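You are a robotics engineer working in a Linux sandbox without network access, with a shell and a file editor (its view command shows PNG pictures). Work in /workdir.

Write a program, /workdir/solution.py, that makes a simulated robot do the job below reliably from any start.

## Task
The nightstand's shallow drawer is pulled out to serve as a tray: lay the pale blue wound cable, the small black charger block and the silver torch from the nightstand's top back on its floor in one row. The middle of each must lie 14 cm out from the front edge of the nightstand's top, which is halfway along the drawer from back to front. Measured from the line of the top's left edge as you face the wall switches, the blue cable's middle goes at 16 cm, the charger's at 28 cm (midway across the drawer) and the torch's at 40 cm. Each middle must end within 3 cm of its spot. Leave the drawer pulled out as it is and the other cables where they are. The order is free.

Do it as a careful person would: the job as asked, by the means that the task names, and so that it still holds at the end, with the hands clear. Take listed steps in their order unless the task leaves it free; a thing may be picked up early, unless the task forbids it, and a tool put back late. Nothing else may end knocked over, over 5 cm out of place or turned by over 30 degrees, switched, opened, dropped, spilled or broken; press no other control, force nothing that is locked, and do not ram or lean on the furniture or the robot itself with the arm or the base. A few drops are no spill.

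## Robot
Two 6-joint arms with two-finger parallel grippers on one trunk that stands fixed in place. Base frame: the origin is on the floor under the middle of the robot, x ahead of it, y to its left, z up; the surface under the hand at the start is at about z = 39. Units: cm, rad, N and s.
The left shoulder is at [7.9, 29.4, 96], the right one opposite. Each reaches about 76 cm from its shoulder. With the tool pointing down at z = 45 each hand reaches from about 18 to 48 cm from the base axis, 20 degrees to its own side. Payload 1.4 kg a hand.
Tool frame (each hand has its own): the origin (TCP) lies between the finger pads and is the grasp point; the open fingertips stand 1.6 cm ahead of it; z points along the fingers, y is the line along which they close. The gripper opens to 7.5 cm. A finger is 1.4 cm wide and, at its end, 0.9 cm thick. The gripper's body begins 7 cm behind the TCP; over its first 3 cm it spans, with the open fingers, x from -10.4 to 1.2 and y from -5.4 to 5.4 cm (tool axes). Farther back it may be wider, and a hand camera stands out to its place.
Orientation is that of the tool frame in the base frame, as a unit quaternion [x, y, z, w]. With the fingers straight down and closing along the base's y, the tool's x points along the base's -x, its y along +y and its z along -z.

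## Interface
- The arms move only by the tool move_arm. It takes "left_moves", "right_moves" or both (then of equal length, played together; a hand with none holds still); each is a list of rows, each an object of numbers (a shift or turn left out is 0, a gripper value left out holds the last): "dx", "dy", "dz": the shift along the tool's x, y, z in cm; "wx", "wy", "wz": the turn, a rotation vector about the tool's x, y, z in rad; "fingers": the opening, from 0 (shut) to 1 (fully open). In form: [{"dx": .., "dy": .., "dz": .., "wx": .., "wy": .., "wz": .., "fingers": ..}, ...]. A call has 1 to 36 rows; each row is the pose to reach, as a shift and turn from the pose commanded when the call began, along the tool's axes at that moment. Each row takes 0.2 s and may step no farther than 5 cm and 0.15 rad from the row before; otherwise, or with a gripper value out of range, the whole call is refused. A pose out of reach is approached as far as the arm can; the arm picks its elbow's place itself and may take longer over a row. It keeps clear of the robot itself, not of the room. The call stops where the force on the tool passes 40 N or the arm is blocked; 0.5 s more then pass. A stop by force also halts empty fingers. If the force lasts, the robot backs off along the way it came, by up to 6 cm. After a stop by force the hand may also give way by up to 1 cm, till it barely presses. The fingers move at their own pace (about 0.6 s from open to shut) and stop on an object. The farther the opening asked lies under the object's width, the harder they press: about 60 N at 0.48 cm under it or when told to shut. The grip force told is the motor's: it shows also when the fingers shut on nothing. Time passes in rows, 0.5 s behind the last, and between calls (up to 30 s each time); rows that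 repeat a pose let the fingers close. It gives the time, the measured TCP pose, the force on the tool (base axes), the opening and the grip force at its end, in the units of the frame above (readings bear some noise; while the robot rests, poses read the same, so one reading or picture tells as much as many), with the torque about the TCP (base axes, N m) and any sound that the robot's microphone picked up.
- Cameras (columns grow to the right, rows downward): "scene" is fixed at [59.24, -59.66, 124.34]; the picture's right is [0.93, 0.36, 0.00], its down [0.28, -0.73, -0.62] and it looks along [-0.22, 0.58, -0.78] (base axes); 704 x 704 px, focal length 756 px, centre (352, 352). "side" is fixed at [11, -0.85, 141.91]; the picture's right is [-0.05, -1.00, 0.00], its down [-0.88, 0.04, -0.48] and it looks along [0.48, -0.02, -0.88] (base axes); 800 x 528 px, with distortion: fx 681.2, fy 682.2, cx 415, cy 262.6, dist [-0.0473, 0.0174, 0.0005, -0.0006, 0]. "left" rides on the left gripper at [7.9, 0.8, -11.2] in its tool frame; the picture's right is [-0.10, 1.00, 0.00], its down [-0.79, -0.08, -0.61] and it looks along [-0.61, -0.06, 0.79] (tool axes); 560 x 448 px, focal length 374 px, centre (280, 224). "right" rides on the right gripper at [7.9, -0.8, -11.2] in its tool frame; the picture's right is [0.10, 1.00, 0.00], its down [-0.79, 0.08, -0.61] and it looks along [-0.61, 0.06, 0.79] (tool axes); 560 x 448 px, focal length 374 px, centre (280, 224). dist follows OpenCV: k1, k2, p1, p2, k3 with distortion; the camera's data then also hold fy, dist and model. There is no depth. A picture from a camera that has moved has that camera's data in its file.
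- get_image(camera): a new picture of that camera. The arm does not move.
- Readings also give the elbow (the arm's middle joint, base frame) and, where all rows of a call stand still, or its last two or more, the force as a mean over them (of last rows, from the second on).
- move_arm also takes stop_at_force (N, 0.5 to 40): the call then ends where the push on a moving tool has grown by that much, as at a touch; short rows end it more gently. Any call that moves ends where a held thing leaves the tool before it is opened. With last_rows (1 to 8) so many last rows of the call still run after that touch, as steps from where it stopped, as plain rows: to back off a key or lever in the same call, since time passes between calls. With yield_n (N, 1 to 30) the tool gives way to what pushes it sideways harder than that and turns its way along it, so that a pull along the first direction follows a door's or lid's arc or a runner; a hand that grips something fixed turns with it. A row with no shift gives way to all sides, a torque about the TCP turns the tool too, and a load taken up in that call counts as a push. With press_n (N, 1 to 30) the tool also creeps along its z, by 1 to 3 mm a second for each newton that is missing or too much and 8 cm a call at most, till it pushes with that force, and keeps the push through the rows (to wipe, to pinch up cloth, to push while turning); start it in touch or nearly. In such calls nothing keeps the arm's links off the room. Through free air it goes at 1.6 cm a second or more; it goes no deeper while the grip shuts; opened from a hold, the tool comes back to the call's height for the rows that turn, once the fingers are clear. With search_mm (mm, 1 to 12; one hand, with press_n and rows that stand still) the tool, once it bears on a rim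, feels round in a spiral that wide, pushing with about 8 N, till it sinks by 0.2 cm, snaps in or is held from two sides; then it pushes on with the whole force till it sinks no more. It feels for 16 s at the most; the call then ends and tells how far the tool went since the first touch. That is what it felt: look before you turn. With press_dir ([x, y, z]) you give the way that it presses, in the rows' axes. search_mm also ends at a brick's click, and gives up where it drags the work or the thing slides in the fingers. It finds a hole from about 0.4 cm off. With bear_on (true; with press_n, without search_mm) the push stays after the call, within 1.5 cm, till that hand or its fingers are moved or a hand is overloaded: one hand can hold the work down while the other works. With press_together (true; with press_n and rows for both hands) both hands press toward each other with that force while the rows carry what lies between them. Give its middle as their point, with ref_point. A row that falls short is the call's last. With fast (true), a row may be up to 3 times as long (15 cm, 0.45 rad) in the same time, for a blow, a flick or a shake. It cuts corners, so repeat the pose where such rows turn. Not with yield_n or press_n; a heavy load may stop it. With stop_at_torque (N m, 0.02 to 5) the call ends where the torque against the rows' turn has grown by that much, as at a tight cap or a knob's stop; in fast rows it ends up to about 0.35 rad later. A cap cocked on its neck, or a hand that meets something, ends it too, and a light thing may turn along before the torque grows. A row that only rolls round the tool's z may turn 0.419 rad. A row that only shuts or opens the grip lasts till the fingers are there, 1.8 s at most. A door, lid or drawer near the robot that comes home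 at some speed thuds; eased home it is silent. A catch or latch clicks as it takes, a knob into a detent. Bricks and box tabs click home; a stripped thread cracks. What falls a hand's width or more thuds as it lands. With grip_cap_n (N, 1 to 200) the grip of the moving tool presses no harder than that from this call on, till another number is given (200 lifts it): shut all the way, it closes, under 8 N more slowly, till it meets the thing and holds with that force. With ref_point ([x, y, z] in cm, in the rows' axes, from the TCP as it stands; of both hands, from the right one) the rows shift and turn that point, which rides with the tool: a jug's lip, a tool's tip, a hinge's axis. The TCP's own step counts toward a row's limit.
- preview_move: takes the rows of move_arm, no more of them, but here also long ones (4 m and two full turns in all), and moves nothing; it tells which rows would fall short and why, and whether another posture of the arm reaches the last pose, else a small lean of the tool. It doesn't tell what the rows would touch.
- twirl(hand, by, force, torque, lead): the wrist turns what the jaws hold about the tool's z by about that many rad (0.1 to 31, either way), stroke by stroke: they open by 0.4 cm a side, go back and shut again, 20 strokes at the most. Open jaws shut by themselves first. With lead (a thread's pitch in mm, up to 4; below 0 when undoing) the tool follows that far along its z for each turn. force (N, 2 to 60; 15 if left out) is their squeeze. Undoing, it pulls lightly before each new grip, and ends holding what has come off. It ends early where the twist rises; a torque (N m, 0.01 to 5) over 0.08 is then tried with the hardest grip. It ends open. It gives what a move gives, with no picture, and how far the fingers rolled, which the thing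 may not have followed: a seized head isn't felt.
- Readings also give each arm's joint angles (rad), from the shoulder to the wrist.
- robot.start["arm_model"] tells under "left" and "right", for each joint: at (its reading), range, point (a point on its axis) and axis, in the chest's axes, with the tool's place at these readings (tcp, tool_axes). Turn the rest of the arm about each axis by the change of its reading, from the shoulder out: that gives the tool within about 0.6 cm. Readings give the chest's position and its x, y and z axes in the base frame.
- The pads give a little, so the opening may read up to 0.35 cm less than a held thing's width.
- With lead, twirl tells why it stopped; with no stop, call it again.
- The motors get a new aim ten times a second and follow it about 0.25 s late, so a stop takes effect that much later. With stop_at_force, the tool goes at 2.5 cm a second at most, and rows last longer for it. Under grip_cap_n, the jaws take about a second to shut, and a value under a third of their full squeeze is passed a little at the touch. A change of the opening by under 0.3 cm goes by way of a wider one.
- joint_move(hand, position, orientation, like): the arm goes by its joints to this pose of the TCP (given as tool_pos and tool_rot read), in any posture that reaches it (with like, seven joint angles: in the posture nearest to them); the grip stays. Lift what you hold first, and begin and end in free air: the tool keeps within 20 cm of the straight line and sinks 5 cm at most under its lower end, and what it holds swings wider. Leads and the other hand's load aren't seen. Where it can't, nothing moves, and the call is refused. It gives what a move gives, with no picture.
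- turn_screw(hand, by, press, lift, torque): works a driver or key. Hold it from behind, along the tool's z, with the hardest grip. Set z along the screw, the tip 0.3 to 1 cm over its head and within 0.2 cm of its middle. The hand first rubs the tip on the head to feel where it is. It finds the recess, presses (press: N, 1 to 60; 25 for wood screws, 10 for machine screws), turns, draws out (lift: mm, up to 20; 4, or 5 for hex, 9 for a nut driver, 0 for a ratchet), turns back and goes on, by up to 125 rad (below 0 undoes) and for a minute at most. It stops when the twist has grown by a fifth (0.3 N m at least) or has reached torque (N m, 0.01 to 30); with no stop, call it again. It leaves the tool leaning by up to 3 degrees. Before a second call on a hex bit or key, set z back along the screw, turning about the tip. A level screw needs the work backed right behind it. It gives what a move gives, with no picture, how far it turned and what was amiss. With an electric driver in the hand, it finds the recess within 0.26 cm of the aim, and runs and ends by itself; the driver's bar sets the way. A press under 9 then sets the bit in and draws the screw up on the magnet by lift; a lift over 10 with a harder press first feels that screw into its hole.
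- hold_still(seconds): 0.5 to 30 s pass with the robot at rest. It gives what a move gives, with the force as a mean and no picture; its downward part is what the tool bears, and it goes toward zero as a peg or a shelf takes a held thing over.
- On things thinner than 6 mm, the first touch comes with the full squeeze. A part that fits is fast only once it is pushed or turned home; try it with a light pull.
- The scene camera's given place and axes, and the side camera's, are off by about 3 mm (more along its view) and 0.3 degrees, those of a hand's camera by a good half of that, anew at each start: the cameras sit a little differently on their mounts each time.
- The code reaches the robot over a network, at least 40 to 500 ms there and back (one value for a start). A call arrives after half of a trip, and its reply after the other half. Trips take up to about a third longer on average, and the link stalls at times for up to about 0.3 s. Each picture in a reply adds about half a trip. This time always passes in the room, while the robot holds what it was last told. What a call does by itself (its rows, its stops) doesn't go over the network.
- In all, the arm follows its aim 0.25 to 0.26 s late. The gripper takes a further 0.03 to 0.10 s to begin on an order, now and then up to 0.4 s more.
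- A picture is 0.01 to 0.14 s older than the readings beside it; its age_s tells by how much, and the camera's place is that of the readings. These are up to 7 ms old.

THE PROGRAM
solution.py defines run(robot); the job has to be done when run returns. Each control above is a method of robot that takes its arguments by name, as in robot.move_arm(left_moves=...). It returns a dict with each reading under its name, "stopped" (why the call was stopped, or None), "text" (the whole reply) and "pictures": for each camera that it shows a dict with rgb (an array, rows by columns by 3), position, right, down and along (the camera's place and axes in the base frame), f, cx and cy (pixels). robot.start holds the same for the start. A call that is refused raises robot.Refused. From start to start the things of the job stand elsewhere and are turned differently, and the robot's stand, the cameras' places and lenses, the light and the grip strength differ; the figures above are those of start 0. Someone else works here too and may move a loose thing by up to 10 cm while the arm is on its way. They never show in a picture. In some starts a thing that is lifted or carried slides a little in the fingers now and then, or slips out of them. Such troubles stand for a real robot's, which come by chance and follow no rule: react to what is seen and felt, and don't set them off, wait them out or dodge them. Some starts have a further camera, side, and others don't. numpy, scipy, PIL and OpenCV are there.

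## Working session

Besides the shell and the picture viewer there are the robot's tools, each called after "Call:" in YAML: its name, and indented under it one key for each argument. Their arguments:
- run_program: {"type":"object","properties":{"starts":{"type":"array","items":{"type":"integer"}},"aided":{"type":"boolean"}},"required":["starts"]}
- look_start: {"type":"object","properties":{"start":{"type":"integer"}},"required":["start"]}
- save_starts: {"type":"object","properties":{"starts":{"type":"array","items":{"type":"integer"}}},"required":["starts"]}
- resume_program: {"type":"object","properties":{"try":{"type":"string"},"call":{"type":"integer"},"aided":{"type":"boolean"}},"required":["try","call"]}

Start 0 reads:
time: 0.0
left_tool_pos: [42.87, 16.89, 79.03]
left_tool_rot: [0.001, 1.0, 0.002, 0.004]
left_ft_force: [-0.4, 0.0, -0.5]
left_wrist_torque: [0.01, -0.04, 0.01]
left_finger_gap: 7.51
left_finger_force: 0.0
left_joint angles: [0.311, 0.787, 0.0, 1.499, 0.848, 1.578, 0.309]
left_elbow: [25.38, 23.47, 114.66]
right_tool_pos: [34.05, -20.03, 81.92]
right_tool_rot: [0.001, 1.0, 0.003, 0.002]
right_ft_force: [0.5, -0.8, 0.9]
right_wrist_torque: [0.04, 0.04, 0.03]
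right_finger_gap: 7.49
right_finger_force: 0.0
right_joint angles: [0.297, 0.426, 0.0, 1.977, 0.735, 1.566, 0.297]
right_elbow: [18.31, -25.84, 119.82]
chest position: [-0.01, 0.02, 96.0]
chest axes: [[1.0, -0.0002, 0.0], [0.0002, 1.0, 0.0], [0.0, 0.0, 1.0]]
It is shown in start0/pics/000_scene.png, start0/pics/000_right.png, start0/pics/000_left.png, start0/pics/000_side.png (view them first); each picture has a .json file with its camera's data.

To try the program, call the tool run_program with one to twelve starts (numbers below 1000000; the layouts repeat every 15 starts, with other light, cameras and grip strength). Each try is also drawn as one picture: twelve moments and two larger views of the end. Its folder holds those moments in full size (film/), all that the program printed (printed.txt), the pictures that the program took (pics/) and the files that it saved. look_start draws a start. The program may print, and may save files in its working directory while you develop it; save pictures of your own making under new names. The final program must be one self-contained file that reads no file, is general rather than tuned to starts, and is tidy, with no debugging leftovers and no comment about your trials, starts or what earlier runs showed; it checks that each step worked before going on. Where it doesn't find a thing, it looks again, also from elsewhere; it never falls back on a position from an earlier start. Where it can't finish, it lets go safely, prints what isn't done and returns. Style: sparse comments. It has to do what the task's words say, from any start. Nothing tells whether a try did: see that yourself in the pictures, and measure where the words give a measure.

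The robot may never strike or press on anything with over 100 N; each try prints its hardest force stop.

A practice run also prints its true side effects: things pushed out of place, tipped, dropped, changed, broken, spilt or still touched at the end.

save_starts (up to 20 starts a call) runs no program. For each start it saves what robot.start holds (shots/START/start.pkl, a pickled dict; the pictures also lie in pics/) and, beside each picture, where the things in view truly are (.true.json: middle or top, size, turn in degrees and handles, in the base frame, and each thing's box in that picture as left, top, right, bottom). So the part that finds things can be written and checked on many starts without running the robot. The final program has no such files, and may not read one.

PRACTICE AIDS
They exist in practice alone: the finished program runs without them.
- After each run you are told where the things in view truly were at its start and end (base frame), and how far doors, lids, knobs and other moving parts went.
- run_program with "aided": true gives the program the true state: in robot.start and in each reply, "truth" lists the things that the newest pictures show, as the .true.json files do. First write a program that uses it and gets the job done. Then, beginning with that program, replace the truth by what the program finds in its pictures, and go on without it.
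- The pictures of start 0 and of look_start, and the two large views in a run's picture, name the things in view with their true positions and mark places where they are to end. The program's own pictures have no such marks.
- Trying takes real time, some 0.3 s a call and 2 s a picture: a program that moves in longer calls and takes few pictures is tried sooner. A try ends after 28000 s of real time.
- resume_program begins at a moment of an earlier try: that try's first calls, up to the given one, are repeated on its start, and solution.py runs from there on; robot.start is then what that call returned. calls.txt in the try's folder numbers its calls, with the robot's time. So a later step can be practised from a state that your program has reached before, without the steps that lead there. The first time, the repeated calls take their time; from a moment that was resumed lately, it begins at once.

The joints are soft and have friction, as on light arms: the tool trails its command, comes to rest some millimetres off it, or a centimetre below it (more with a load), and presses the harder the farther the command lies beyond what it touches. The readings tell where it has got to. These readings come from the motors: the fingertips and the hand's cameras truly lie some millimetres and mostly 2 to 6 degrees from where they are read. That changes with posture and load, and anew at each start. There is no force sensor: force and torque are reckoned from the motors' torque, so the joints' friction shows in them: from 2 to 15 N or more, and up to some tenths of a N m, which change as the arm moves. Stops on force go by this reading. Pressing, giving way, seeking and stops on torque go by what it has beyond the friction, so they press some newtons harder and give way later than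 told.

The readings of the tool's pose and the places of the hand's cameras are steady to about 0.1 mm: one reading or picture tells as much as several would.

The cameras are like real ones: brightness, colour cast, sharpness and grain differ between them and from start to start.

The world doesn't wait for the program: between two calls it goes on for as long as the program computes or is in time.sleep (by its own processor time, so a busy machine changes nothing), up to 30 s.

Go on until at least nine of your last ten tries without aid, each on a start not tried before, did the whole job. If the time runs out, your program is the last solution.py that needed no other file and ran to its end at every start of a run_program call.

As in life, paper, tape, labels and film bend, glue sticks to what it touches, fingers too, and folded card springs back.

```bash
cd /workdir; ls -laR . | head -50; cat start0/pics/*.json; nproc; python3 -c "import cv2, scipy, numpy; print(cv2.__version__, scipy.__version__, numpy.__version__)"; pip list 2>/dev/null
```

```text
.:
total 16
drwxr-xr-x  4 agent agent 4096 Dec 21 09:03 .
drwxr-xr-x 22 root  root  4096 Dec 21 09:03 ..
drwxr-xr-x  2 agent agent 4096 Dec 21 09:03 pics
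drwxr-xr-x  3 agent agent 4096 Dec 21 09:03 start0

./pics:
total 8
drwxr-xr-x 2 agent agent 4096 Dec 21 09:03 .
drwxr-xr-x 4 agent agent 4096 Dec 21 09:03 ..

./start0:
total 12
drwxr-xr-x 3 agent agent 4096 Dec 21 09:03 .
drwxr-xr-x 4 agent agent 4096 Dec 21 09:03 ..
drwxr-xr-x 2 agent agent 4096 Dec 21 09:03 pics

./start0/pics:
total 1740
drwxr-xr-x 2 agent agent   4096 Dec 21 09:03 .
drwxr-xr-x 3 agent agent   4096 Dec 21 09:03 ..
-rw-r--r-- 1 agent agent    195 Jan  1  1970 000_left.json
-rw-r--r-- 1 agent agent 294465 Jan  1  1970 000_left.png
-rw-r--r-- 1 agent agent    193 Jan  1  1970 000_right.json
-rw-r--r-- 1 agent agent 301997 Jan  1  1970 000_right.png
-rw-r--r-- 1 agent agent    195 Jan  1  1970 000_scene.json
-rw-r--r-- 1 agent agent 660512 Jan  1  1970 000_scene.png
-rw-r--r-- 1 agent agent    274 Jan  1  1970 000_side.json
-rw-r--r-- 1 agent agent 493728 Jan  1  1970 000_side.png
{"position": [34.87, 17.61, 90.18], "right": [0.0985, 0.9951, 0.0043], "down": [0.7822, -0.0801, 0.6178], "along": [0.6152, -0.0575, -0.7863], "f": 374.0, "cx": 280.0, "cy": 224.0, "age_s": 0.05}{"position": [26.15, -20.8, 93.19], "right": [-0.0964, 0.9953, 0.005], "down": [0.7856, 0.073, 0.6144], "along": [0.6112, 0.0632, -0.7889], "f": 374.0, "cx": 280.0, "cy": 224.0, "age_s": 0.029}{"position": [59.24, -59.66, 124.34], "right": [0.9337, 0.358, 0.0], "down": [0.2799, -0.7301, -0.6234], "along": [-0.2232, 0.5821, -0.7819], "f": 755.9, "cx": 352.0, "cy": 352.0, "age_s": 0.079}{"position": [11.0, -0.85, 141.91], "right": [-0.0508, -0.9987, 0.0], "down": [-0.8775, 0.0447, -0.4776], "along": [0.477, -0.0243, -0.8786], "f": 681.2, "cx": 415.0, "cy": 262.6, "fy": 682.2, "dist": [-0.0473, 0.0174, 0.0005, -0.0006, 0], "model": "radial", "age_s": 0.102}2
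4.12.0 1.16.1 2.3.5
```

View /workdir/start0/pics/000_scene.png

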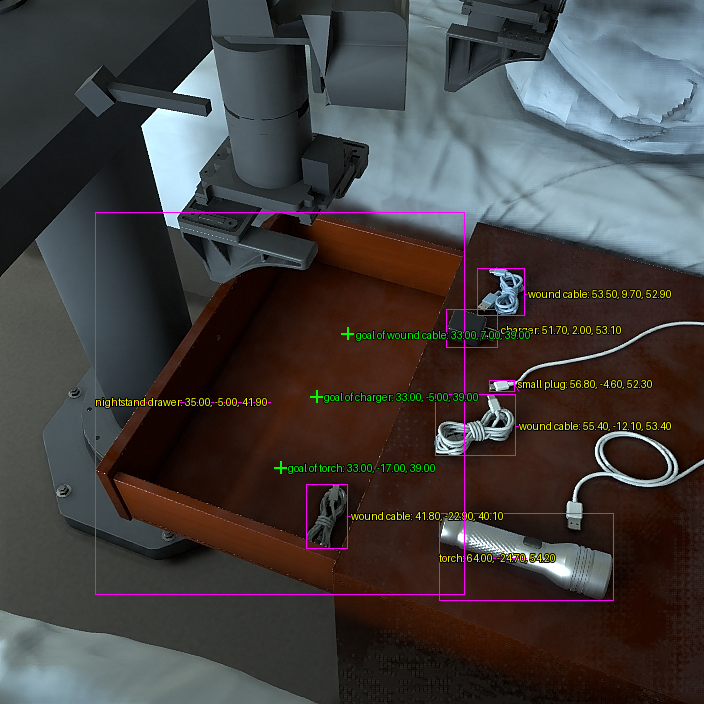

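View /workdir/start0/pics/000_side.png

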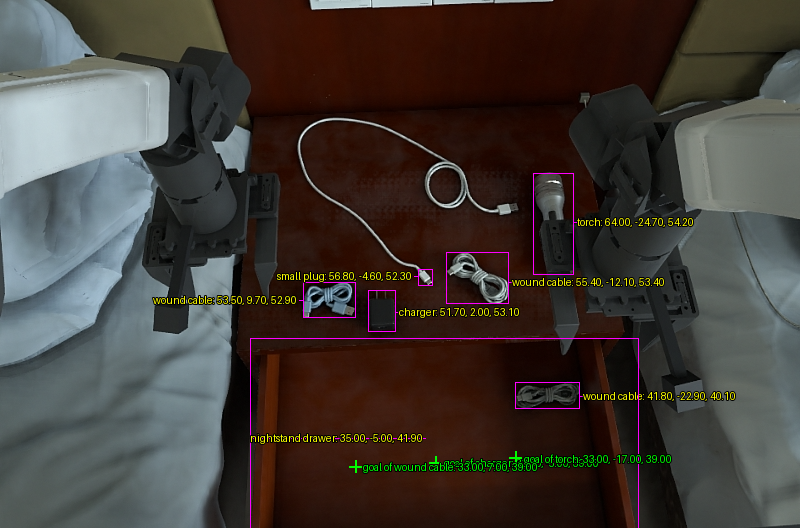

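View /workdir/start0/pics/000_left.png

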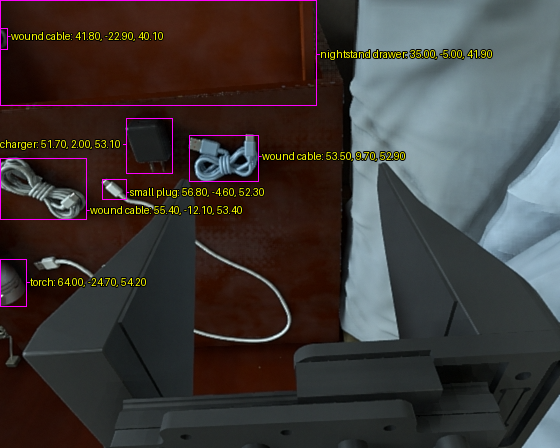

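View /workdir/start0/pics/000_right.png

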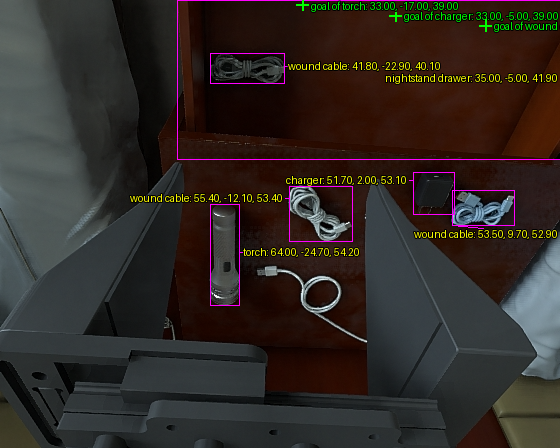

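Call:
save_starts:
  starts: [0,1,2,3,4,5,6,7,8,9,10,11,12,13,14,15,16,17,18,19]

```text
shots/0: start.pkl, pics/000_scene.true.json, pics/000_right.true.json, pics/000_left.true.json, pics/000_side.true.json
shots/1: start.pkl, pics/000_scene.true.json, pics/000_right.true.json, pics/000_left.true.json, pics/000_side.true.json
shots/2: start.pkl, pics/000_scene.true.json, pics/000_right.true.json, pics/000_left.true.json, pics/000_side.true.json
shots/3: start.pkl, pics/000_scene.true.json, pics/000_right.true.json, pics/000_left.true.json, pics/000_side.true.json
shots/4: start.pkl, pics/000_scene.true.json, pics/000_right.true.json, pics/000_left.true.json, pics/000_side.true.json
shots/5: start.pkl, pics/000_scene.true.json, pics/000_right.true.json, pics/000_left.true.json, pics/000_side.true.json
shots/6: start.pkl, pics/000_scene.true.json, pics/000_right.true.json, pics/000_left.true.json, pics/000_side.true.json
shots/7: start.pkl, pics/000_scene.true.json, pics/000_right.true.json, pics/000_left.true.json, pics/000_side.true.json
shots/8: start.pkl, pics/000_scene.true.json, pics/000_right.true.json, pics/000_left.true.json, pics/000_side.true.json
shots/9: start.pkl, pics/000_scene.true.json, pics/000_right.true.json, pics/000_left.true.json, pics/000_side.true.json
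shots/10: start.pkl, pics/000_scene.true.json, pics/000_right.true.json, pics/000_left.true.json, pics/000_side.true.json
shots/11: start.pkl, pics/000_scene.true.json, pics/000_right.true.json, pics/000_left.true.json, pics/000_side.true.json
shots/12: start.pkl, pics/000_scene.true.json, pics/000_right.true.json, pics/000_left.true.json, pics/000_side.true.json
shots/13: start.pkl, pics/000_scene.true.json, pics/000_right.true.json, pics/000_left.true.json, pics/000_side.true.json
shots/14: start.pkl, pics/000_scene.true.json, pics/000_right.true.json, pics/000_left.true.json, pics/000_side.true.json
shots/15: start.pkl, pics/000_scene.true.json, pics/000_right.true.json, pics/000_left.true.json, pics/000_side.true.json
shots/16: start.pkl, pics/000_scene.true.json, pics/000_right.true.json, pics/000_left.true.json, pics/000_side.true.json
shots/17: start.pkl, pics/000_scene.true.json, pics/000_right.true.json, pics/000_left.true.json, pics/000_side.true.json
shots/18: start.pkl, pics/000_scene.true.json, pics/000_right.true.json, pics/000_left.true.json, pics/000_side.true.json
shots/19: start.pkl, pics/000_scene.true.json, pics/000_right.true.json, pics/000_left.true.json, pics/000_side.true.json
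```

```bash
cd /workdir; ls shots/0 shots/0/pics; for f in shots/0/pics/*.true.json; do echo $f; cat $f; echo; done; python3 -c "
import pickle
s=pickle.load(open('shots/0/start.pkl','rb'))
for k,v in s.items():
    if k=='pictures':
        for c,p in v.items(): print(c,{a:(b if a!='rgb' else b.shape) for a,b in p.items()})
    else: print(k,repr(v))
"; pip list 2>/dev/null; python3 -V; free -g; which gcc g++
```

```text
shots/0:
pics
start.pkl

shots/0/pics:
000_left.json
000_left.png
000_left.true.json
000_right.json
000_right.png
000_right.true.json
000_scene.json
000_scene.png
000_scene.true.json
000_side.json
000_side.png
000_side.true.json
shots/0/pics/000_left.true.json
{"time_s": 0.0, "things": [{"name": "charger", "centre": [51.7, 2.0, 53.1], "size": [3.6, 2.3, 5.8], "yaw": -90.0, "tilt": 90, "foot_top_z": [52.0, 54.3], "box": [126, 118, 172, 173]}, {"name": "nightstand drawer", "top": [33.0, -5.0, 39.0], "size": [47.1, 28.0], "yaw": -90.0}, {"name": "torch", "centre": [64.0, -24.7, 54.2], "size": [16.7, 4.4, 4.4], "yaw": 0.0, "tilt": 0, "foot_top_z": [52.0, 56.4], "handles": [[61.7, -24.8, 53.8]], "box": [0, 259, 26, 306]}, {"name": "wound cable", "centre": [53.5, 9.7, 52.9], "size": [7.4, 5.2, 2.1], "yaw": -86.0, "tilt": 10, "foot_top_z": [51.3, 54.5], "box": [189, 135, 258, 181]}, {"name": "wound cable", "centre": [55.4, -12.1, 53.4], "size": [9.6, 5.4, 2.7], "yaw": -139.0, "tilt": 0, "foot_top_z": [52.0, 54.8], "box": [0, 158, 86, 219]}, {"name": "small plug", "centre": [56.8, -4.6, 52.3], "size": [1.1, 0.6, 2.4], "yaw": 123.0, "tilt": 90, "foot_top_z": [52.0, 52.6], "box": [102, 179, 126, 199]}, {"name": "wound cable", "centre": [41.8, -22.9, 40.1], "size": [10.2, 3.5, 2.2], "yaw": -90.0, "tilt": 0, "foot_top_z": [39.0, 41.2], "box": [0, 28, 7, 49]}, {"name":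 "nightstand drawer", "centre": [35.0, -5.0, 41.9], "handles": [[15.9, -5.0, 45.1]], "moves": "slides", "axis": [-1.0, 0.0, 0.0], "now": 30.0, "shut_open": [0.0, 30.0], "box": [0, 0, 316, 105]}]}
shots/0/pics/000_right.true.json
{"time_s": 0.0, "things": [{"name": "charger", "centre": [51.7, 2.0, 53.1], "size": [3.6, 2.3, 5.8], "yaw": -90.0, "tilt": 90, "foot_top_z": [52.0, 54.3], "box": [413, 172, 454, 214]}, {"name": "nightstand drawer", "top": [33.0, -5.0, 39.0], "size": [47.1, 28.0], "yaw": -90.0}, {"name": "torch", "centre": [64.0, -24.7, 54.2], "size": [16.7, 4.4, 4.4], "yaw": 0.0, "tilt": 0, "foot_top_z": [52.0, 56.4], "handles": [[61.7, -24.8, 53.8]], "box": [210, 204, 239, 305]}, {"name": "wound cable", "centre": [53.5, 9.7, 52.9], "size": [7.4, 5.2, 2.1], "yaw": -86.0, "tilt": 10, "foot_top_z": [51.3, 54.5], "box": [452, 190, 514, 225]}, {"name": "wound cable", "centre": [55.4, -12.1, 53.4], "size": [9.6, 5.4, 2.7], "yaw": -139.0, "tilt": 0, "foot_top_z": [52.0, 54.8], "box": [289, 186, 352, 241]}, {"name": "small plug", "centre": [56.8, -4.6, 52.3], "size": [1.1, 0.6, 2.4], "yaw": 123.0, "tilt": 90, "foot_top_z": [52.0, 52.6]}, {"name": "wound cable", "centre": [41.8, -22.9, 40.1], "size": [10.2, 3.5, 2.2], "yaw": -90.0, "tilt": 0, "foot_top_z": [39.0, 41.2], "box": [210, 53, 284, 83]}, {"name": "nightstand drawer", "centre": [35.0, -5.0, 41.9], "handles": [[15.9, -5.0, 45.1]], "moves": "slides", "axis": [-1.0, 0.0, 0.0], "now": 30.0, "shut_open": [0.0, 30.0], "box": [177, 0, 560, 159]}]}
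shots/0/pics/000_scene.true.json
{"time_s": 0.0, "things": [{"name": "charger", "centre": [51.7, 2.0, 53.1], "size": [3.6, 2.3, 5.8], "yaw": -90.0, "tilt": 90, "foot_top_z": [52.0, 54.3], "box": [446, 309, 497, 347]}, {"name": "nightstand drawer", "top": [33.0, -5.0, 39.0], "size": [47.1, 28.0], "yaw": -90.0}, {"name": "torch", "centre": [64.0, -24.7, 54.2], "size": [16.7, 4.4, 4.4], "yaw": 0.0, "tilt": 0, "foot_top_z": [52.0, 56.4], "handles": [[61.7, -24.8, 53.8]], "box": [439, 513, 613, 600]}, {"name": "wound cable", "centre": [53.5, 9.7, 52.9], "size": [7.4, 5.2, 2.1], "yaw": -86.0, "tilt": 10, "foot_top_z": [51.3, 54.5], "box": [477, 268, 524, 315]}, {"name": "wound cable", "centre": [55.4, -12.1, 53.4], "size": [9.6, 5.4, 2.7], "yaw": -139.0, "tilt": 0, "foot_top_z": [52.0, 54.8], "box": [435, 394, 515, 455]}, {"name": "small plug", "centre": [56.8, -4.6, 52.3], "size": [1.1, 0.6, 2.4], "yaw": 123.0, "tilt": 90, "foot_top_z": [52.0, 52.6], "box": [489, 380, 514, 391]}, {"name": "wound cable", "centre": [41.8, -22.9, 40.1], "size": [10.2, 3.5, 2.2], "yaw": -90.0, "tilt": 0, "foot_top_z": [39.0, 41.2], "box": [306, 484, 347, 548]}, {"name": "nightstand drawer", "centre": [35.0, -5.0, 41.9], "handles": [[15.9, -5.0, 45.1]], "moves": "slides", "axis": [-1.0, 0.0, 0.0], "now": 30.0, "shut_open": [0.0, 30.0], "box": [95, 212, 464, 594]}]}
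shots/0/pics/000_side.true.json
{"time_s": 0.0, "things": [{"name": "charger", "centre": [51.7, 2.0, 53.1], "size": [3.6, 2.3, 5.8], "yaw": -90.0, "tilt": 90, "foot_top_z": [52.0, 54.3], "box": [368, 290, 395, 331]}, {"name": "nightstand drawer", "top": [33.0, -5.0, 39.0], "size": [47.1, 28.0], "yaw": -90.0}, {"name": "torch", "centre": [64.0, -24.7, 54.2], "size": [16.7, 4.4, 4.4], "yaw": 0.0, "tilt": 0, "foot_top_z": [52.0, 56.4], "handles": [[61.7, -24.8, 53.8]], "box": [533, 173, 573, 274]}, {"name": "wound cable", "centre": [53.5, 9.7, 52.9], "size": [7.4, 5.2, 2.1], "yaw": -86.0, "tilt": 10, "foot_top_z": [51.3, 54.5], "box": [303, 282, 355, 317]}, {"name": "wound cable", "centre": [55.4, -12.1, 53.4], "size": [9.6, 5.4, 2.7], "yaw": -139.0, "tilt": 0, "foot_top_z": [52.0, 54.8], "box": [446, 252, 508, 303]}, {"name": "small plug", "centre": [56.8, -4.6, 52.3], "size": [1.1, 0.6, 2.4], "yaw": 123.0, "tilt": 90, "foot_top_z": [52.0, 52.6], "box": [418, 269, 432, 285]}, {"name": "wound cable", "centre": [41.8, -22.9, 40.1], "size": [10.2, 3.5, 2.2], "yaw": -90.0, "tilt": 0, "foot_top_z": [39.0, 41.2], "box": [515, 382, 579, 408]}, {"name": "nightstand drawer", "centre": [35.0, -5.0, 41.9], "handles": [[15.9, -5.0, 45.1]], "moves": "slides", "axis": [-1.0, 0.0, 0.0], "now": 30.0, "shut_open": [0.0, 30.0], "box": [250, 338, 638, 540]}]}
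stopped None
text 'time: 0.0\nleft_tool_pos: [42.87, 16.89, 79.03]\nleft_tool_rot: [0.001, 1.0, 0.002, 0.004]\nleft_ft_force: [-0.4, 0.0, -0.5]\nleft_wrist_torque: [0.01, -0.04, 0.01]\nleft_finger_gap: 7.51\nleft_finger_force: 0.0\nleft_joint angles: [0.311, 0.787, 0.0, 1.499, 0.848, 1.578, 0.309]\nleft_elbow: [25.38, 23.47, 114.66]\nright_tool_pos: [34.05, -20.03, 81.92]\nright_tool_rot: [0.001, 1.0, 0.003, 0.002]\nright_ft_force: [0.5, -0.8, 0.9]\nright_wrist_torque: [0.04, 0.04, 0.03]\nright_finger_gap: 7.49\nright_finger_force: 0.0\nright_joint angles: [0.297, 0.426, 0.0, 1.977, 0.735, 1.566, 0.297]\nright_elbow: [18.31, -25.84, 119.82]\nchest position: [-0.01, 0.02, 96.0]\nchest axes: [[1.0, -0.0002, 0.0], [0.0002, 1.0, 0.0], [0.0, 0.0, 1.0]]'
time 0.0
left_tool_pos [42.87, 16.89, 79.03]
left_tool_rot [0.001, 1.0, 0.002, 0.004]
left_ft_force [-0.4, 0.0, -0.5]
left_wrist_torque [0.01, -0.04, 0.01]
left_finger_gap 7.51
left_finger_force 0.0
left_joint angles [0.311, 0.787, 0.0, 1.499, 0.848, 1.578, 0.309]
left_elbow [25.38, 23.47, 114.66]
right_tool_pos [34.05, -20.03, 81.92]
right_tool_rot [0.001, 1.0, 0.003, 0.002]
right_ft_force [0.5, -0.8, 0.9]
right_wrist_torque [0.04, 0.04, 0.03]
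right_finger_gap 7.49
right_finger_force 0.0
right_joint angles [0.297, 0.426, 0.0, 1.977, 0.735, 1.566, 0.297]
right_elbow [18.31, -25.84, 119.82]
chest position [-0.01, 0.02, 96.0]
chest axes [[1.0, -0.0002, 0.0], [0.0002, 1.0, 0.0], [0.0, 0.0, 1.0]]
scene {'position': array([ 59.24, -59.66, 124.34]), 'right': array([0.9337, 0.358 , 0.    ]), 'down': array([ 0.2799, -0.7301, -0.6234]), 'along': array([-0.2232,  0.5821, -0.7819]), 'f': 755.9, 'cx': 352.0, 'cy': 352.0, 'age_s': 0.079, 'rgb': (704, 704, 3)}
right {'position': array([ 26.15, -20.8 ,  93.19]), 'right': array([-0.0964,  0.9953,  0.005 ]), 'down': array([0.7856, 0.073 , 0.6144]), 'along': array([ 0.6112,  0.0632, -0.7889]), 'f': 374.0, 'cx': 280.0, 'cy': 224.0, 'age_s': 0.029, 'rgb': (448, 560, 3)}
left {'position': array([34.87, 17.61, 90.18]), 'right': array([0.0985, 0.9951, 0.0043]), 'down': array([ 0.7822, -0.0801,  0.6178]), 'along': array([ 0.6152, -0.0575, -0.7863]), 'f': 374.0, 'cx': 280.0, 'cy': 224.0, 'age_s': 0.05, 'rgb': (448, 560, 3)}
side {'position': array([ 11.  ,  -0.85, 141.91]), 'right': array([-0.0508, -0.9987,  0.    ]), 'down': array([-0.8775,  0.0447, -0.4776]), 'along': array([ 0.477 , -0.0243, -0.8786]), 'f': 681.2, 'cx': 415.0, 'cy': 262.6, 'fy': 682.2, 'dist': array([-0.0473,  0.0174,  0.0005, -0.0006,  0.    ]), 'model': 'radial', 'age_s': 0.102, 'rgb': (528, 800, 3)}
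arm_model {'left': {'at': [0.31015, 0.78714, 0.0, 1.49906, 0.84875, 1.57743, 0.30945], 'range': [[-2.58309, 3.01942], [-1.53589, 2.05949], [0.0, 0.0], [0.03491, 3.05433], [-1.53589, 1.53589], [0.03491, 3.10669], [-2.05949, 2.05949]], 'point': [[6.0, 30.0, -4.09], [7.9, 29.39, 0.0], [7.9, 29.39, 0.0], [25.71, 23.68, 18.64], [47.07, 16.83, 7.09], [50.88, 15.62, -0.28], [47.14, 16.84, -3.84]], 'axis': [[0.0, 0.0, -1.0], [0.3052, 0.9523, 0.0], [0.0, 0.0, 0.0], [0.3052, 0.9523, 0.0], [0.3052, 0.9523, 0.0], [0.9523, -0.3052, 0.0065], [-0.0082, -0.0043, 1.0]], 'slides': [False, False, False, False, False, False, False], 'tcp': [42.85, 16.9, -16.97], 'tool_axes': [[-1.0, 0.0008, -0.0082], [0.0008, 1.0, 0.0044], [0.0082, 0.0043, -1.0]]}, 'right': {'at': [0.29618, 0.42551, 0.0, 1.97711, 0.73409, 1.56608, 0.29688], 'range': [[-2.58309, 3.01942], [-1.53589, 2.05949], [0.0, 0.0], [0.03491, 3.05433], [-1.53589, 1.53589], [0.03491, 3.10669], [-2.05949, 2.05949]], 'point': [[6.0, -30.0, -4.09], [7.91, -29.41, 0.0], [7.91, -29.41, 0.0], [18.34, -26.23, 24.05], [38.36, -20.13, 9.97], [42.17, -18.96, 2.59], [38.41, -20.1, -0.95]], 'axis': [[0.0, 0.0, 1.0], [-0.2918, 0.9565, 0.0], [0.0, 0.0, 0.0], [-0.2918, 0.9565, 0.0], [-0.2918, 0.9565, 0.0], [-0.9565, -0.2918, -0.0048], [0.0033, 0.0059, -1.0]], 'slides': [False, False, False, False, False, False, False], 'tcp': [34.05, -20.02, -14.07], 'tool_axes': [[-1.0, 0.0008, -0.0033], [0.0008, 1.0, 0.0059], [0.0033, 0.0059, -1.0]]}}
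Python 3.13.15
               total        used        free      shared  buff/cache   available
Mem:               3           0           3           0           0           3
Swap:              0           0           0which: no gcc in (/usr/local/sbin:/usr/local/bin:/usr/sbin:/usr/bin:/sbin:/bin)
which: no g++ in (/usr/local/sbin:/usr/local/bin:/usr/sbin:/usr/bin:/sbin:/bin)
```

```bash
cd /workdir; cat > /tmp/sum.py <<'E'
import pickle, json, glob, numpy as np, cv2
for i in range(20):
    s=pickle.load(open(f'shots/{i}/start.pkl','rb'))
    print('---',i, list(s['pictures']), s['left_tool_pos'], s['right_tool_pos'], s['chest position'])
    for c in ('scene','side'):
        p=s['pictures'][c]; print('  ',c,p['position'],p['along'],p['f'],p['rgb'].shape)
    seen={}
    for f in glob.glob(f'shots/{i}/pics/*.true.json'):
        for t in json.load(open(f))['things']:
            seen[(t['name'],tuple(t.get('centre',t.get('top'))))]=t
    for k in sorted(seen):
        t=seen[k]; print('    ',k,t.get('size'),t.get('yaw'),t.get('tilt'),t.get('now',''))
E
python3 /tmp/sum.py
cat > /tmp/mont.py <<'E'
import pickle, numpy as np, cv2
for cam,sc in (('scene',.55),('side',.5)):
    ims=[]
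    for i in range(20):
        s=pickle.load(open(f'shots/{i}/start.pkl','rb'))
        im=cv2.resize(s['pictures'][cam]['rgb'],(400,400 if cam=='scene' else 264),interpolation=cv2.INTER_AREA)[...,::-1].copy()
        cv2.putText(im,str(i),(5,25),0,.8,(0,255,255),2); ims.append(im)
    cv2.imwrite(f'/tmp/m_{cam}.png',np.vstack([np.hstack(ims[r*5:r*5+5]) for r in range(4)]))
E
python3 /tmp/mont.py
```

```text
--- 0 ['scene', 'right', 'left', 'side'] [42.87, 16.89, 79.03] [34.05, -20.03, 81.92] [-0.01, 0.02, 96.0]
   scene [ 59.24 -59.66 124.34] [-0.2232  0.5821 -0.7819] 755.9 (704, 704, 3)
   side [ 11.    -0.85 141.91] [ 0.477  -0.0243 -0.8786] 681.2 (528, 800, 3)
     ('charger', (51.7, 2.0, 53.1)) [3.6, 2.3, 5.8] -90.0 90 
     ('nightstand drawer', (33.0, -5.0, 39.0)) [47.1, 28.0] -90.0 None 
     ('nightstand drawer', (35.0, -5.0, 41.9)) None None None 30.0
     ('small plug', (56.8, -4.6, 52.3)) [1.1, 0.6, 2.4] 123.0 90 
     ('torch', (64.0, -24.7, 54.2)) [16.7, 4.4, 4.4] 0.0 0 
     ('wound cable', (41.8, -22.9, 40.1)) [10.2, 3.5, 2.2] -90.0 0 
     ('wound cable', (53.5, 9.7, 52.9)) [7.4, 5.2, 2.1] -86.0 10 
     ('wound cable', (55.4, -12.1, 53.4)) [9.6, 5.4, 2.7] -139.0 0 
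--- 1 ['scene', 'right', 'left', 'side'] [43.52, 24.2, 75.39] [38.66, -16.6, 79.98] [-0.0, 0.0, 95.99]
   scene [ 60.69 -71.66 106.15] [-0.2457  0.7999 -0.5475] 717.2 (704, 704, 3)
   side [ 58.99   8.25 146.07] [-0.2008 -0.1924 -0.9605] 684.3 (528, 800, 3)
     ('charger', (51.7, 7.0, 53.1)) [3.6, 2.3, 5.8] -90.0 90 
     ('charging cable', (75.0, 2.9, 52.3)) None None None 
     ('nightstand drawer', (33.0, 0.0, 39.0)) [47.1, 28.0] -90.0 None 
     ('nightstand drawer', (35.0, 0.0, 41.9)) None None None 30.0
     ('small plug', (56.8, 0.4, 52.3)) [1.1, 0.6, 2.4] 123.0 90 
     ('torch', (63.4, -23.1, 54.2)) [16.7, 4.4, 4.4] 0.0 0 
     ('wide plug', (68.3, -13.2, 52.4)) [1.6, 0.8, 3.1] -171.0 90 
     ('wound cable', (41.8, -17.9, 40.1)) [10.2, 3.5, 2.2] -90.0 0 
     ('wound cable', (50.1, 16.4, 52.9)) [7.4, 5.2, 2.1] 13.0 10 
     ('wound cable', (55.4, -7.1, 53.4)) [9.6, 5.4, 2.7] -139.0 0 
--- 2 ['scene', 'right', 'left', 'side'] [33.98, 20.34, 80.78] [38.28, -9.41, 84.48] [-0.01, 0.0, 95.98]
   scene [ 41.22 -60.03 121.75] [ 0.0183  0.7001 -0.7138] 622.4 (704, 704, 3)
   side [ 60.     4.77 147.13] [-0.211  -0.1325 -0.9685] 637.8 (528, 800, 3)
     ('charger', (51.7, 12.0, 53.1)) [3.6, 2.3, 5.8] -90.0 90 
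     ('nightstand drawer', (33.0, 5.1, 39.0)) [47.1, 28.0] -90.0 None 
     ('nightstand drawer', (35.0, 5.1, 41.9)) None None None 30.0
     ('small plug', (56.8, 5.4, 52.3)) [1.1, 0.6, 2.4] 123.0 90 
     ('torch', (65.5, -19.4, 54.2)) [16.7, 4.4, 4.4] 0.0 0 
     ('wide plug', (68.3, -8.2, 52.4)) [1.6, 0.8, 3.1] -171.0 90 
     ('wound cable', (41.8, -12.9, 40.1)) [10.2, 3.5, 2.2] -90.0 0 
     ('wound cable', (52.8, 21.5, 52.9)) [7.4, 5.2, 2.1] -135.0 10 
     ('wound cable', (55.4, -2.1, 53.4)) [9.6, 5.4, 2.7] -139.0 0 
--- 3 ['scene', 'right', 'left', 'side'] [37.75, 11.62, 75.33] [35.96, -16.39, 84.73] [-0.0, -0.02, 95.99]
   scene [ 62.04 -75.19 108.86] [-0.2037  0.8039 -0.5589] 665.6 (704, 704, 3)
   side [ 69.94 -23.61 144.26] [-0.2482  0.1805 -0.9517] 458.8 (528, 800, 3)
     ('charger', (51.7, 7.0, 53.1)) [3.6, 2.3, 5.8] -90.0 90 
     ('charging cable', (75.0, 2.9, 52.3)) None None None 
     ('nightstand drawer', (33.0, 0.0, 39.0)) [47.1, 28.0] -90.0 None 
     ('nightstand drawer', (35.0, 0.0, 41.9)) None None None 30.0
     ('small plug', (56.8, 0.4, 52.3)) [1.1, 0.6, 2.4] 123.0 90 
     ('torch', (69.7, -25.2, 54.2)) [16.7, 4.4, 4.4] 0.0 0 
     ('wound cable', (41.8, -17.9, 40.1)) [10.2, 3.5, 2.2] -90.0 0 
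     ('wound cable', (50.9, 16.3, 52.9)) [7.4, 5.2, 2.1] 28.0 10 
     ('wound cable', (55.4, -7.1, 53.4)) [9.6, 5.4, 2.7] -139.0 0 
--- 4 ['scene', 'right', 'left', 'side'] [41.67, 22.02, 76.72] [39.89, -17.19, 82.82] [-0.01, -0.0, 96.0]
   scene [ 41.87 -70.18 106.9 ] [ 0.0234  0.8092 -0.5871] 654.9 (704, 704, 3)
   side [ 36.06   6.08 145.31] [ 0.0491 -0.1642 -0.9852] 534.1 (528, 800, 3)
     ('charger', (56.7, 7.0, 53.1)) [3.6, 2.3, 5.8] -90.0 90 
     ('nightstand drawer', (38.0, 0.0, 39.0)) [47.1, 28.0] -90.0 None 
     ('nightstand drawer', (40.0, 0.0, 41.9)) None None None 30.0
     ('small plug', (61.8, 0.3, 52.3)) [1.1, 0.6, 2.4] 123.0 90 
     ('torch', (65.3, -18.3, 54.2)) [16.7, 4.4, 4.4] 0.0 0 
     ('wound cable', (46.8, -17.9, 40.1)) [10.2, 3.5, 2.2] -90.0 0 
     ('wound cable', (58.0, 19.9, 52.9)) [7.4, 5.2, 2.1] 103.0 10 
     ('wound cable', (60.4, -7.1, 53.4)) [9.6, 5.4, 2.7] -139.0 0 
--- 5 ['scene', 'right', 'left', 'side'] [36.68, 21.14, 77.36] [37.34, -12.98, 83.19] [-0.0, -0.01, 95.99]
   scene [ 63.99 -60.09 116.96] [-0.2758  0.6709 -0.6884] 746.4 (704, 704, 3)
   side [ 69.23   2.9  144.49] [-0.3239 -0.1197 -0.9385] 635.3 (528, 800, 3)
     ('charger', (51.7, 12.0, 53.1)) [3.6, 2.3, 5.8] -90.0 90 
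     ('nightstand drawer', (33.0, 5.0, 39.0)) [47.1, 28.0] -90.0 None 
     ('nightstand drawer', (35.0, 5.0, 41.9)) None None None 30.0
     ('small plug', (56.8, 5.4, 52.3)) [1.1, 0.6, 2.4] 123.0 90 
     ('torch', (65.4, -19.4, 54.2)) [16.7, 4.4, 4.4] 0.0 0 
     ('wide plug', (68.3, -8.2, 52.4)) [1.6, 0.8, 3.1] -171.0 90 
     ('wound cable', (41.8, -12.9, 40.1)) [10.2, 3.5, 2.2] -90.0 0 
     ('wound cable', (53.7, 20.5, 52.9)) [7.4, 5.2, 2.1] -78.0 10 
     ('wound cable', (55.4, -2.1, 53.4)) [9.6, 5.4, 2.7] -139.0 0 
--- 6 ['scene', 'right', 'left', 'side'] [37.24, 13.39, 79.26] [36.02, -16.38, 84.53] [-0.0, -0.0, 96.0]
   scene [ 54.57 -69.38 121.29] [-0.1049  0.6925 -0.7137] 716.4 (704, 704, 3)
   side [ 52.34  -0.94 148.15] [-0.0523 -0.1194 -0.9915] 636.6 (528, 800, 3)
     ('charger', (56.7, 2.0, 53.1)) [3.6, 2.3, 5.8] -90.0 90 
     ('nightstand drawer', (38.0, -5.0, 39.0)) [47.1, 28.0] -90.0 None 
     ('nightstand drawer', (40.0, -5.0, 41.9)) None None None 30.0
     ('small plug', (61.8, -4.7, 52.3)) [1.1, 0.6, 2.4] 123.0 90 
     ('torch', (67.4, -30.6, 54.2)) [16.7, 4.4, 4.4] 0.0 0 
     ('wound cable', (58.7, 12.4, 52.9)) [7.4, 5.2, 2.1] 166.0 10 
     ('wound cable', (60.4, -12.1, 53.4)) [9.6, 5.4, 2.7] -139.0 0 
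--- 7 ['scene', 'right', 'left', 'side'] [34.74, 18.83, 81.09] [36.88, -14.22, 83.45] [-0.01, -0.01, 96.0]
   scene [ 37.58 -69.33 111.86] [ 0.1014  0.8165 -0.5684] 640.4 (704, 704, 3)
   side [ 76.72   2.02 141.05] [-0.3742 -0.1357 -0.9174] 670.4 (528, 800, 3)
     ('charger', (56.7, 7.0, 53.1)) [3.6, 2.3, 5.8] -90.0 90 
     ('nightstand drawer', (38.0, 0.0, 39.0)) [47.1, 28.0] -90.0 None 
     ('nightstand drawer', (40.0, 0.0, 41.9)) None None None 30.0
     ('small plug', (61.8, 0.3, 52.3)) [1.1, 0.6, 2.4] 123.0 90 
     ('torch', (66.8, -22.0, 54.2)) [16.7, 4.4, 4.4] 0.0 0 
     ('wound cable', (46.8, -17.9, 40.1)) [10.2, 3.5, 2.2] -90.0 0 
     ('wound cable', (58.0, 15.1, 52.9)) [7.4, 5.2, 2.1] 128.0 10 
     ('wound cable', (60.4, -7.1, 53.4)) [9.6, 5.4, 2.7] -139.0 0 
--- 8 ['scene', 'right', 'left', 'side'] [45.86, 32.29, 78.8] [37.45, -12.51, 75.85] [-0.0, -0.02, 96.0]
   scene [ 67.34 -41.04 129.1 ] [-0.3143  0.3975 -0.8621] 818.4 (704, 704, 3)
   side [ 57.52  18.85 146.13] [-0.1618 -0.2332 -0.9589] 631.3 (528, 800, 3)
     ('charger', (51.7, 12.0, 53.1)) [3.6, 2.3, 5.8] -90.0 90 
     ('handset', (31.4, -52.7, 60.6)) [4.7, 17.7, 4.4] -90.0 0 
     ('nightstand drawer', (33.0, 5.0, 39.0)) [47.1, 28.0] -90.0 None 
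     ('nightstand drawer', (35.0, 5.0, 41.9)) None None None 30.0
     ('small plug', (56.8, 5.4, 52.3)) [1.1, 0.6, 2.4] 123.0 90 
     ('telephone line', (61.9, -42.9, 54.4)) None None None 
     ('torch', (64.1, -16.0, 54.2)) [16.7, 4.4, 4.4] 0.0 0 
     ('wide plug', (68.3, -8.2, 52.4)) [1.6, 0.8, 3.1] -171.0 90 
     ('wound cable', (41.8, -12.9, 40.1)) [10.2, 3.5, 2.2] -90.0 0 
     ('wound cable', (53.4, 22.2, 52.9)) [7.4, 5.2, 2.1] 125.0 10 
     ('wound cable', (55.4, -2.1, 53.4)) [9.6, 5.4, 2.7] -139.0 0 
--- 9 ['scene', 'right', 'left', 'side'] [35.49, 17.65, 84.03] [40.07, -12.83, 78.94] [0.01, 0.0, 96.01]
   scene [ 35.63  86.77 147.12] [ 0.0267 -0.7199 -0.6936] 967.1 (704, 704, 3)
   side [2.939e+01 1.000e-01 1.442e+02] [ 0.1541  0.0292 -0.9876] 509.9 (528, 800, 3)
     ('charger', (56.7, 12.0, 53.1)) [3.6, 2.3, 5.8] -90.0 90 
     ('handset', (36.4, -52.7, 60.6)) [4.7, 17.7, 4.4] -90.0 0 
     ('nightstand drawer', (38.0, 5.0, 39.0)) [47.1, 28.0] -90.0 None 
     ('nightstand drawer', (40.0, 5.0, 41.9)) None None None 30.0
     ('nightstand drawer ring', (20.8, 5.0, 43.5)) None None None 0.0
     ('small plug', (61.8, 5.3, 52.3)) [1.1, 0.6, 2.4] 123.0 90 
     ('torch', (62.3, -11.5, 54.2)) [16.7, 4.4, 4.4] 0.0 0 
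     ('wide plug', (73.3, -8.2, 52.4)) [1.6, 0.8, 3.1] -171.0 90 
     ('wound cable', (46.8, -12.9, 40.1)) [10.2, 3.5, 2.2] -90.0 0 
     ('wound cable', (58.7, 20.9, 52.9)) [7.4, 5.2, 2.1] 130.0 10 
     ('wound cable', (60.4, -2.1, 53.4)) [9.6, 5.4, 2.7] -139.0 0 
--- 10 ['scene', 'right', 'left', 'side'] [36.48, 14.56, 80.43] [40.5, -17.1, 78.18] [-0.01, 0.0, 95.97]
   scene [ 70.87 -61.44 121.28] [-0.2952  0.5961 -0.7466] 795.8 (704, 704, 3)
   side [ 71.15   7.23 145.2 ] [-0.2311 -0.2013 -0.9519] 650.6 (528, 800, 3)
     ('charger', (56.7, 7.0, 53.1)) [3.6, 2.3, 5.8] -90.0 90 
     ('handset', (36.4, -57.7, 60.6)) [4.7, 17.7, 4.4] -90.0 0 
     ('nightstand drawer', (38.0, 0.0, 39.0)) [47.1, 28.0] -90.0 None 
     ('nightstand drawer', (40.0, 0.0, 41.9)) None None None 30.0
     ('small plug', (61.8, 0.3, 52.3)) [1.1, 0.6, 2.4] 123.0 90 
     ('torch', (69.7, -26.1, 54.2)) [16.7, 4.4, 4.4] 0.0 0 
     ('wide plug', (73.3, -13.2, 52.4)) [1.6, 0.8, 3.1] -171.0 90 
     ('wound cable', (46.8, -17.9, 40.1)) [10.2, 3.5, 2.2] -90.0 0 
     ('wound cable', (57.4, 19.6, 52.9)) [7.4, 5.2, 2.1] -10.0 10 
     ('wound cable', (60.4, -7.1, 53.4)) [9.6, 5.4, 2.7] -139.0 0 
--- 11 ['scene', 'right', 'left', 'side'] [38.25, 10.35, 75.38] [36.79, -22.75, 84.38] [0.0, -0.01, 96.0]
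   scene [ 49.87  59.82 115.64] [-0.1755 -0.7795 -0.6013] 732.0 (704, 704, 3)
   side [ 50.51  -2.19 147.3 ] [-0.1077 -0.1113 -0.9879] 668.9 (528, 800, 3)
     ('charger', (51.7, 2.0, 53.1)) [3.6, 2.3, 5.8] -90.0 90 
     ('nightstand drawer', (33.0, -5.0, 39.0)) [47.1, 28.0] -90.0 None 
     ('nightstand drawer', (35.0, -5.0, 41.9)) None None None 30.0
     ('small plug', (56.8, -4.6, 52.3)) [1.1, 0.6, 2.4] 123.0 90 
     ('torch', (61.7, -29.4, 54.2)) [16.7, 4.4, 4.4] 0.0 0 
     ('wound cable', (41.8, -22.9, 40.1)) [10.2, 3.5, 2.2] -90.0 0 
     ('wound cable', (53.2, 10.8, 52.9)) [7.4, 5.2, 2.1] -121.0 10 
     ('wound cable', (55.4, -12.1, 53.4)) [9.6, 5.4, 2.7] -139.0 0 
--- 12 ['scene', 'right', 'left', 'side'] [37.59, 26.01, 74.61] [40.91, -8.34, 76.14] [-0.0, 0.01, 96.0]
   scene [ 36.39 -85.27 142.12] [ 0.0756  0.6991 -0.711 ] 961.3 (704, 704, 3)
   side [ 34.44  -7.88 146.2 ] [ 0.1382  0.0473 -0.9893] 484.9 (528, 800, 3)
     ('charger', (56.7, 12.0, 53.1)) [3.6, 2.3, 5.8] -90.0 90 
     ('nightstand drawer', (38.0, 5.0, 39.0)) [47.1, 28.0] -90.0 None 
     ('nightstand drawer', (40.0, 5.0, 41.9)) None None None 30.0
     ('nightstand drawer ring', (20.8, 5.0, 43.5)) None None None 0.0
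     ('small plug', (61.8, 5.3, 52.3)) [1.1, 0.6, 2.4] 123.0 90 
     ('torch', (67.6, -17.1, 54.2)) [16.7, 4.4, 4.4] 0.0 0 
     ('wide plug', (73.3, -8.2, 52.4)) [1.6, 0.8, 3.1] -171.0 90 
     ('wound cable', (46.8, -12.9, 40.1)) [10.2, 3.5, 2.2] -90.0 0 
     ('wound cable', (58.6, 22.3, 52.9)) [7.4, 5.2, 2.1] 85.0 10 
     ('wound cable', (60.4, -2.1, 53.4)) [9.6, 5.4, 2.7] -139.0 0 
--- 13 ['scene', 'right', 'left', 'side'] [36.53, 15.14, 83.13] [44.98, -28.62, 79.51] [-0.01, 0.0, 96.01]
   scene [ 32.07 -53.97 131.06] [ 0.1894  0.5375 -0.8217] 618.8 (704, 704, 3)
   side [ 72.04 -31.39 176.74] [-0.211   0.1687 -0.9628] 666.7 (528, 800, 3)
     ('charger', (56.7, 2.0, 53.1)) [3.6, 2.3, 5.8] -90.0 90 
     ('handset', (36.4, -62.7, 60.6)) [4.7, 17.7, 4.4] -90.0 0 
     ('nightstand drawer', (38.0, -5.0, 39.0)) [47.1, 28.0] -90.0 None 
     ('nightstand drawer', (40.0, -5.0, 41.9)) None None None 30.0
     ('small plug', (61.8, -4.7, 52.3)) [1.1, 0.6, 2.4] 123.0 90 
     ('telephone line', (66.9, -52.9, 54.4)) None None None 
     ('torch', (69.0, -25.8, 54.2)) [16.7, 4.4, 4.4] 0.0 0 
     ('wide plug', (73.3, -18.2, 52.4)) [1.6, 0.8, 3.1] -171.0 90 
     ('wound cable', (46.8, -22.9, 40.1)) [10.2, 3.5, 2.2] -90.0 0 
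     ('wound cable', (55.1, 14.6, 52.9)) [7.4, 5.2, 2.1] -180.0 10 
     ('wound cable', (60.4, -12.1, 53.4)) [9.6, 5.4, 2.7] -139.0 0 
--- 14 ['scene', 'right', 'left', 'side'] [38.88, 21.29, 79.43] [37.1, -20.38, 84.15] [-0.0, -0.0, 96.0]
   scene [ 75.49 -61.06 113.51] [-0.3623  0.6418 -0.6759] 827.9 (704, 704, 3)
   side [ 50.04 -16.12 145.07] [-0.0521  0.0948 -0.9941] 541.9 (528, 800, 3)
     ('charger', (61.7, 7.0, 53.1)) [3.6, 2.3, 5.8] -90.0 90 
     ('handset', (41.4, -57.7, 60.6)) [4.7, 17.7, 4.4] -90.0 0 
     ('nightstand drawer', (43.0, 0.0, 39.0)) [47.1, 28.0] -90.0 None 
     ('nightstand drawer', (45.0, 0.0, 41.9)) None None None 30.0
     ('small plug', (66.8, 0.3, 52.3)) [1.1, 0.6, 2.4] 123.0 90 
     ('torch', (67.7, -22.6, 54.2)) [16.7, 4.4, 4.4] 0.0 0 
     ('wound cable', (60.5, 15.8, 52.9)) [7.4, 5.2, 2.1] -83.0 10 
     ('wound cable', (65.4, -7.1, 53.4)) [9.6, 5.4, 2.7] -139.0 0 
--- 15 ['scene', 'right', 'left', 'side'] [38.46, 9.62, 78.34] [40.86, -18.92, 75.82] [-0.01, -0.0, 96.01]
   scene [ 40.15  63.67 112.18] [-0.065  -0.8335 -0.5486] 748.5 (704, 704, 3)
   side [ 61.38  -8.03 144.48] [-0.2425 -0.0407 -0.9693] 570.5 (528, 800, 3)
     ('charger', (51.7, 2.0, 53.1)) [3.6, 2.3, 5.8] -90.0 90 
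     ('charging cable', (75.0, -2.0, 52.3)) None None None 
     ('nightstand drawer', (33.0, -4.9, 39.0)) [47.1, 28.0] -90.0 None 
     ('nightstand drawer', (35.0, -4.9, 41.9)) None None None 30.0
     ('small plug', (56.8, -4.6, 52.3)) [1.1, 0.6, 2.4] 123.0 90 
     ('torch', (64.0, -24.7, 54.2)) [16.7, 4.4, 4.4] 0.0 0 
     ('wide plug', (68.3, -18.2, 52.4)) [1.6, 0.8, 3.1] -171.0 90 
     ('wound cable', (41.8, -22.9, 40.1)) [10.2, 3.5, 2.2] -90.0 0 
     ('wound cable', (53.5, 9.7, 52.9)) [7.4, 5.2, 2.1] -86.0 10 
     ('wound cable', (55.4, -12.1, 53.4)) [9.6, 5.4, 2.7] -139.0 0 
--- 16 ['scene', 'right', 'left', 'side'] [37.65, 13.0, 76.25] [39.99, -21.42, 76.81] [0.0, 0.01, 95.98]
   scene [ 57.75 -73.44 104.79] [-0.205   0.818  -0.5374] 695.8 (704, 704, 3)
   side [ 54.46 -12.65 146.31] [-0.1545  0.0578 -0.9863] 477.4 (528, 800, 3)
     ('charger', (51.7, 7.0, 53.1)) [3.6, 2.3, 5.8] -90.0 90 
     ('handset', (31.4, -57.7, 60.6)) [4.7, 17.7, 4.4] -90.0 0 
     ('nightstand drawer', (33.0, 0.0, 39.0)) [47.1, 28.0] -90.0 None 
     ('nightstand drawer', (35.0, 0.0, 41.9)) None None None 30.0
     ('small plug', (56.8, 0.4, 52.3)) [1.1, 0.6, 2.4] 123.0 90 
     ('telephone line', (61.9, -47.9, 54.4)) None None None 
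     ('torch', (63.4, -23.1, 54.2)) [16.7, 4.4, 4.4] 0.0 0 
     ('wide plug', (68.3, -13.2, 52.4)) [1.6, 0.8, 3.1] -171.0 90 
     ('wound cable', (41.8, -17.9, 40.1)) [10.2, 3.5, 2.2] -90.0 0 
     ('wound cable', (50.1, 16.4, 52.9)) [7.4, 5.2, 2.1] 13.0 10 
     ('wound cable', (55.4, -7.1, 53.4)) [9.6, 5.4, 2.7] -139.0 0 
--- 17 ['scene', 'right', 'left', 'side'] [40.69, 24.0, 74.3] [40.21, -15.85, 75.87] [-0.01, -0.01, 96.0]
   scene [ 77.34  45.16 129.23] [-0.2826 -0.5566 -0.7812] 940.5 (704, 704, 3)
   side [ 65.51 -13.92 143.9 ] [-0.238   0.1257 -0.9631] 471.9 (528, 800, 3)
     ('charger', (51.7, 12.0, 53.1)) [3.6, 2.3, 5.8] -90.0 90 
     ('charging cable', (75.0, 8.0, 52.3)) None None None 
     ('handset', (31.4, -52.7, 60.6)) [4.7, 17.7, 4.4] -90.0 0 
     ('nightstand drawer', (33.0, 5.1, 39.0)) [47.1, 28.0] -90.0 None 
     ('nightstand drawer', (35.0, 5.1, 41.9)) None None None 30.0
     ('small plug', (56.8, 5.4, 52.3)) [1.1, 0.6, 2.4] 123.0 90 
     ('telephone line', (61.9, -42.9, 54.4)) None None None 
     ('torch', (65.5, -19.4, 54.2)) [16.7, 4.4, 4.4] 0.0 0 
     ('wide plug', (68.3, -8.2, 52.4)) [1.6, 0.8, 3.1] -171.0 90 
     ('wound cable', (41.8, -12.9, 40.1)) [10.2, 3.5, 2.2] -90.0 0 
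     ('wound cable', (52.8, 21.5, 52.9)) [7.4, 5.2, 2.1] -135.0 10 
     ('wound cable', (55.4, -2.1, 53.4)) [9.6, 5.4, 2.7] -139.0 0 
--- 18 ['scene', 'right', 'left', 'side'] [43.86, 22.79, 82.94] [42.08, -19.97, 84.64] [-0.01, 0.01, 96.0]
   scene [ 64.95 -75.04 107.78] [-0.2383  0.7993 -0.5517] 680.8 (704, 704, 3)
   side [ 37.39   4.95 150.82] [ 0.1291 -0.1374 -0.9821] 451.2 (528, 800, 3)
     ('charger', (51.7, 7.0, 53.1)) [3.6, 2.3, 5.8] -90.0 90 
     ('nightstand drawer', (33.0, 0.0, 39.0)) [47.1, 28.0] -90.0 None 
     ('small plug', (56.8, 0.4, 52.3)) [1.1, 0.6, 2.4] 123.0 90 
     ('torch', (69.7, -25.2, 54.2)) [16.7, 4.4, 4.4] 0.0 0 
     ('wide plug', (68.3, -13.2, 52.4)) [1.6, 0.8, 3.1] -171.0 90 
     ('wound cable', (41.8, -17.9, 40.1)) [10.2, 3.5, 2.2] -90.0 0 
     ('wound cable', (50.9, 16.3, 52.9)) [7.4, 5.2, 2.1] 28.0 10 
     ('wound cable', (55.4, -7.1, 53.4)) [9.6, 5.4, 2.7] -139.0 0 
--- 19 ['scene', 'right', 'left', 'side'] [36.69, 15.11, 75.33] [38.13, -10.44, 78.45] [-0.02, 0.01, 96.01]
   scene [ 70.3  -58.36 115.15] [-0.3447  0.6342 -0.6921] 827.8 (704, 704, 3)
   side [ 83.28 -10.74 215.31] [-0.232   0.0738 -0.9699] 684.3 (528, 800, 3)
     ('charger', (56.7, 7.0, 53.1)) [3.6, 2.3, 5.8] -90.0 90 
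     ('nightstand drawer', (38.0, 0.1, 39.0)) [47.1, 28.0] -90.0 None 
     ('nightstand drawer', (40.0, 0.1, 41.9)) None None None 30.0
     ('small plug', (61.8, 0.4, 52.3)) [1.1, 0.6, 2.4] 123.0 90 
     ('torch', (65.3, -18.3, 54.2)) [16.7, 4.4, 4.4] 0.0 0 
     ('wide plug', (73.3, -13.2, 52.4)) [1.6, 0.8, 3.1] -171.0 90 
     ('wound cable', (46.8, -17.9, 40.1)) [10.2, 3.5, 2.2] -90.0 0 
     ('wound cable', (58.0, 20.0, 52.9)) [7.4, 5.2, 2.1] 103.0 10 
     ('wound cable', (60.4, -7.1, 53.4)) [9.6, 5.4, 2.7] -139.0 0 
```

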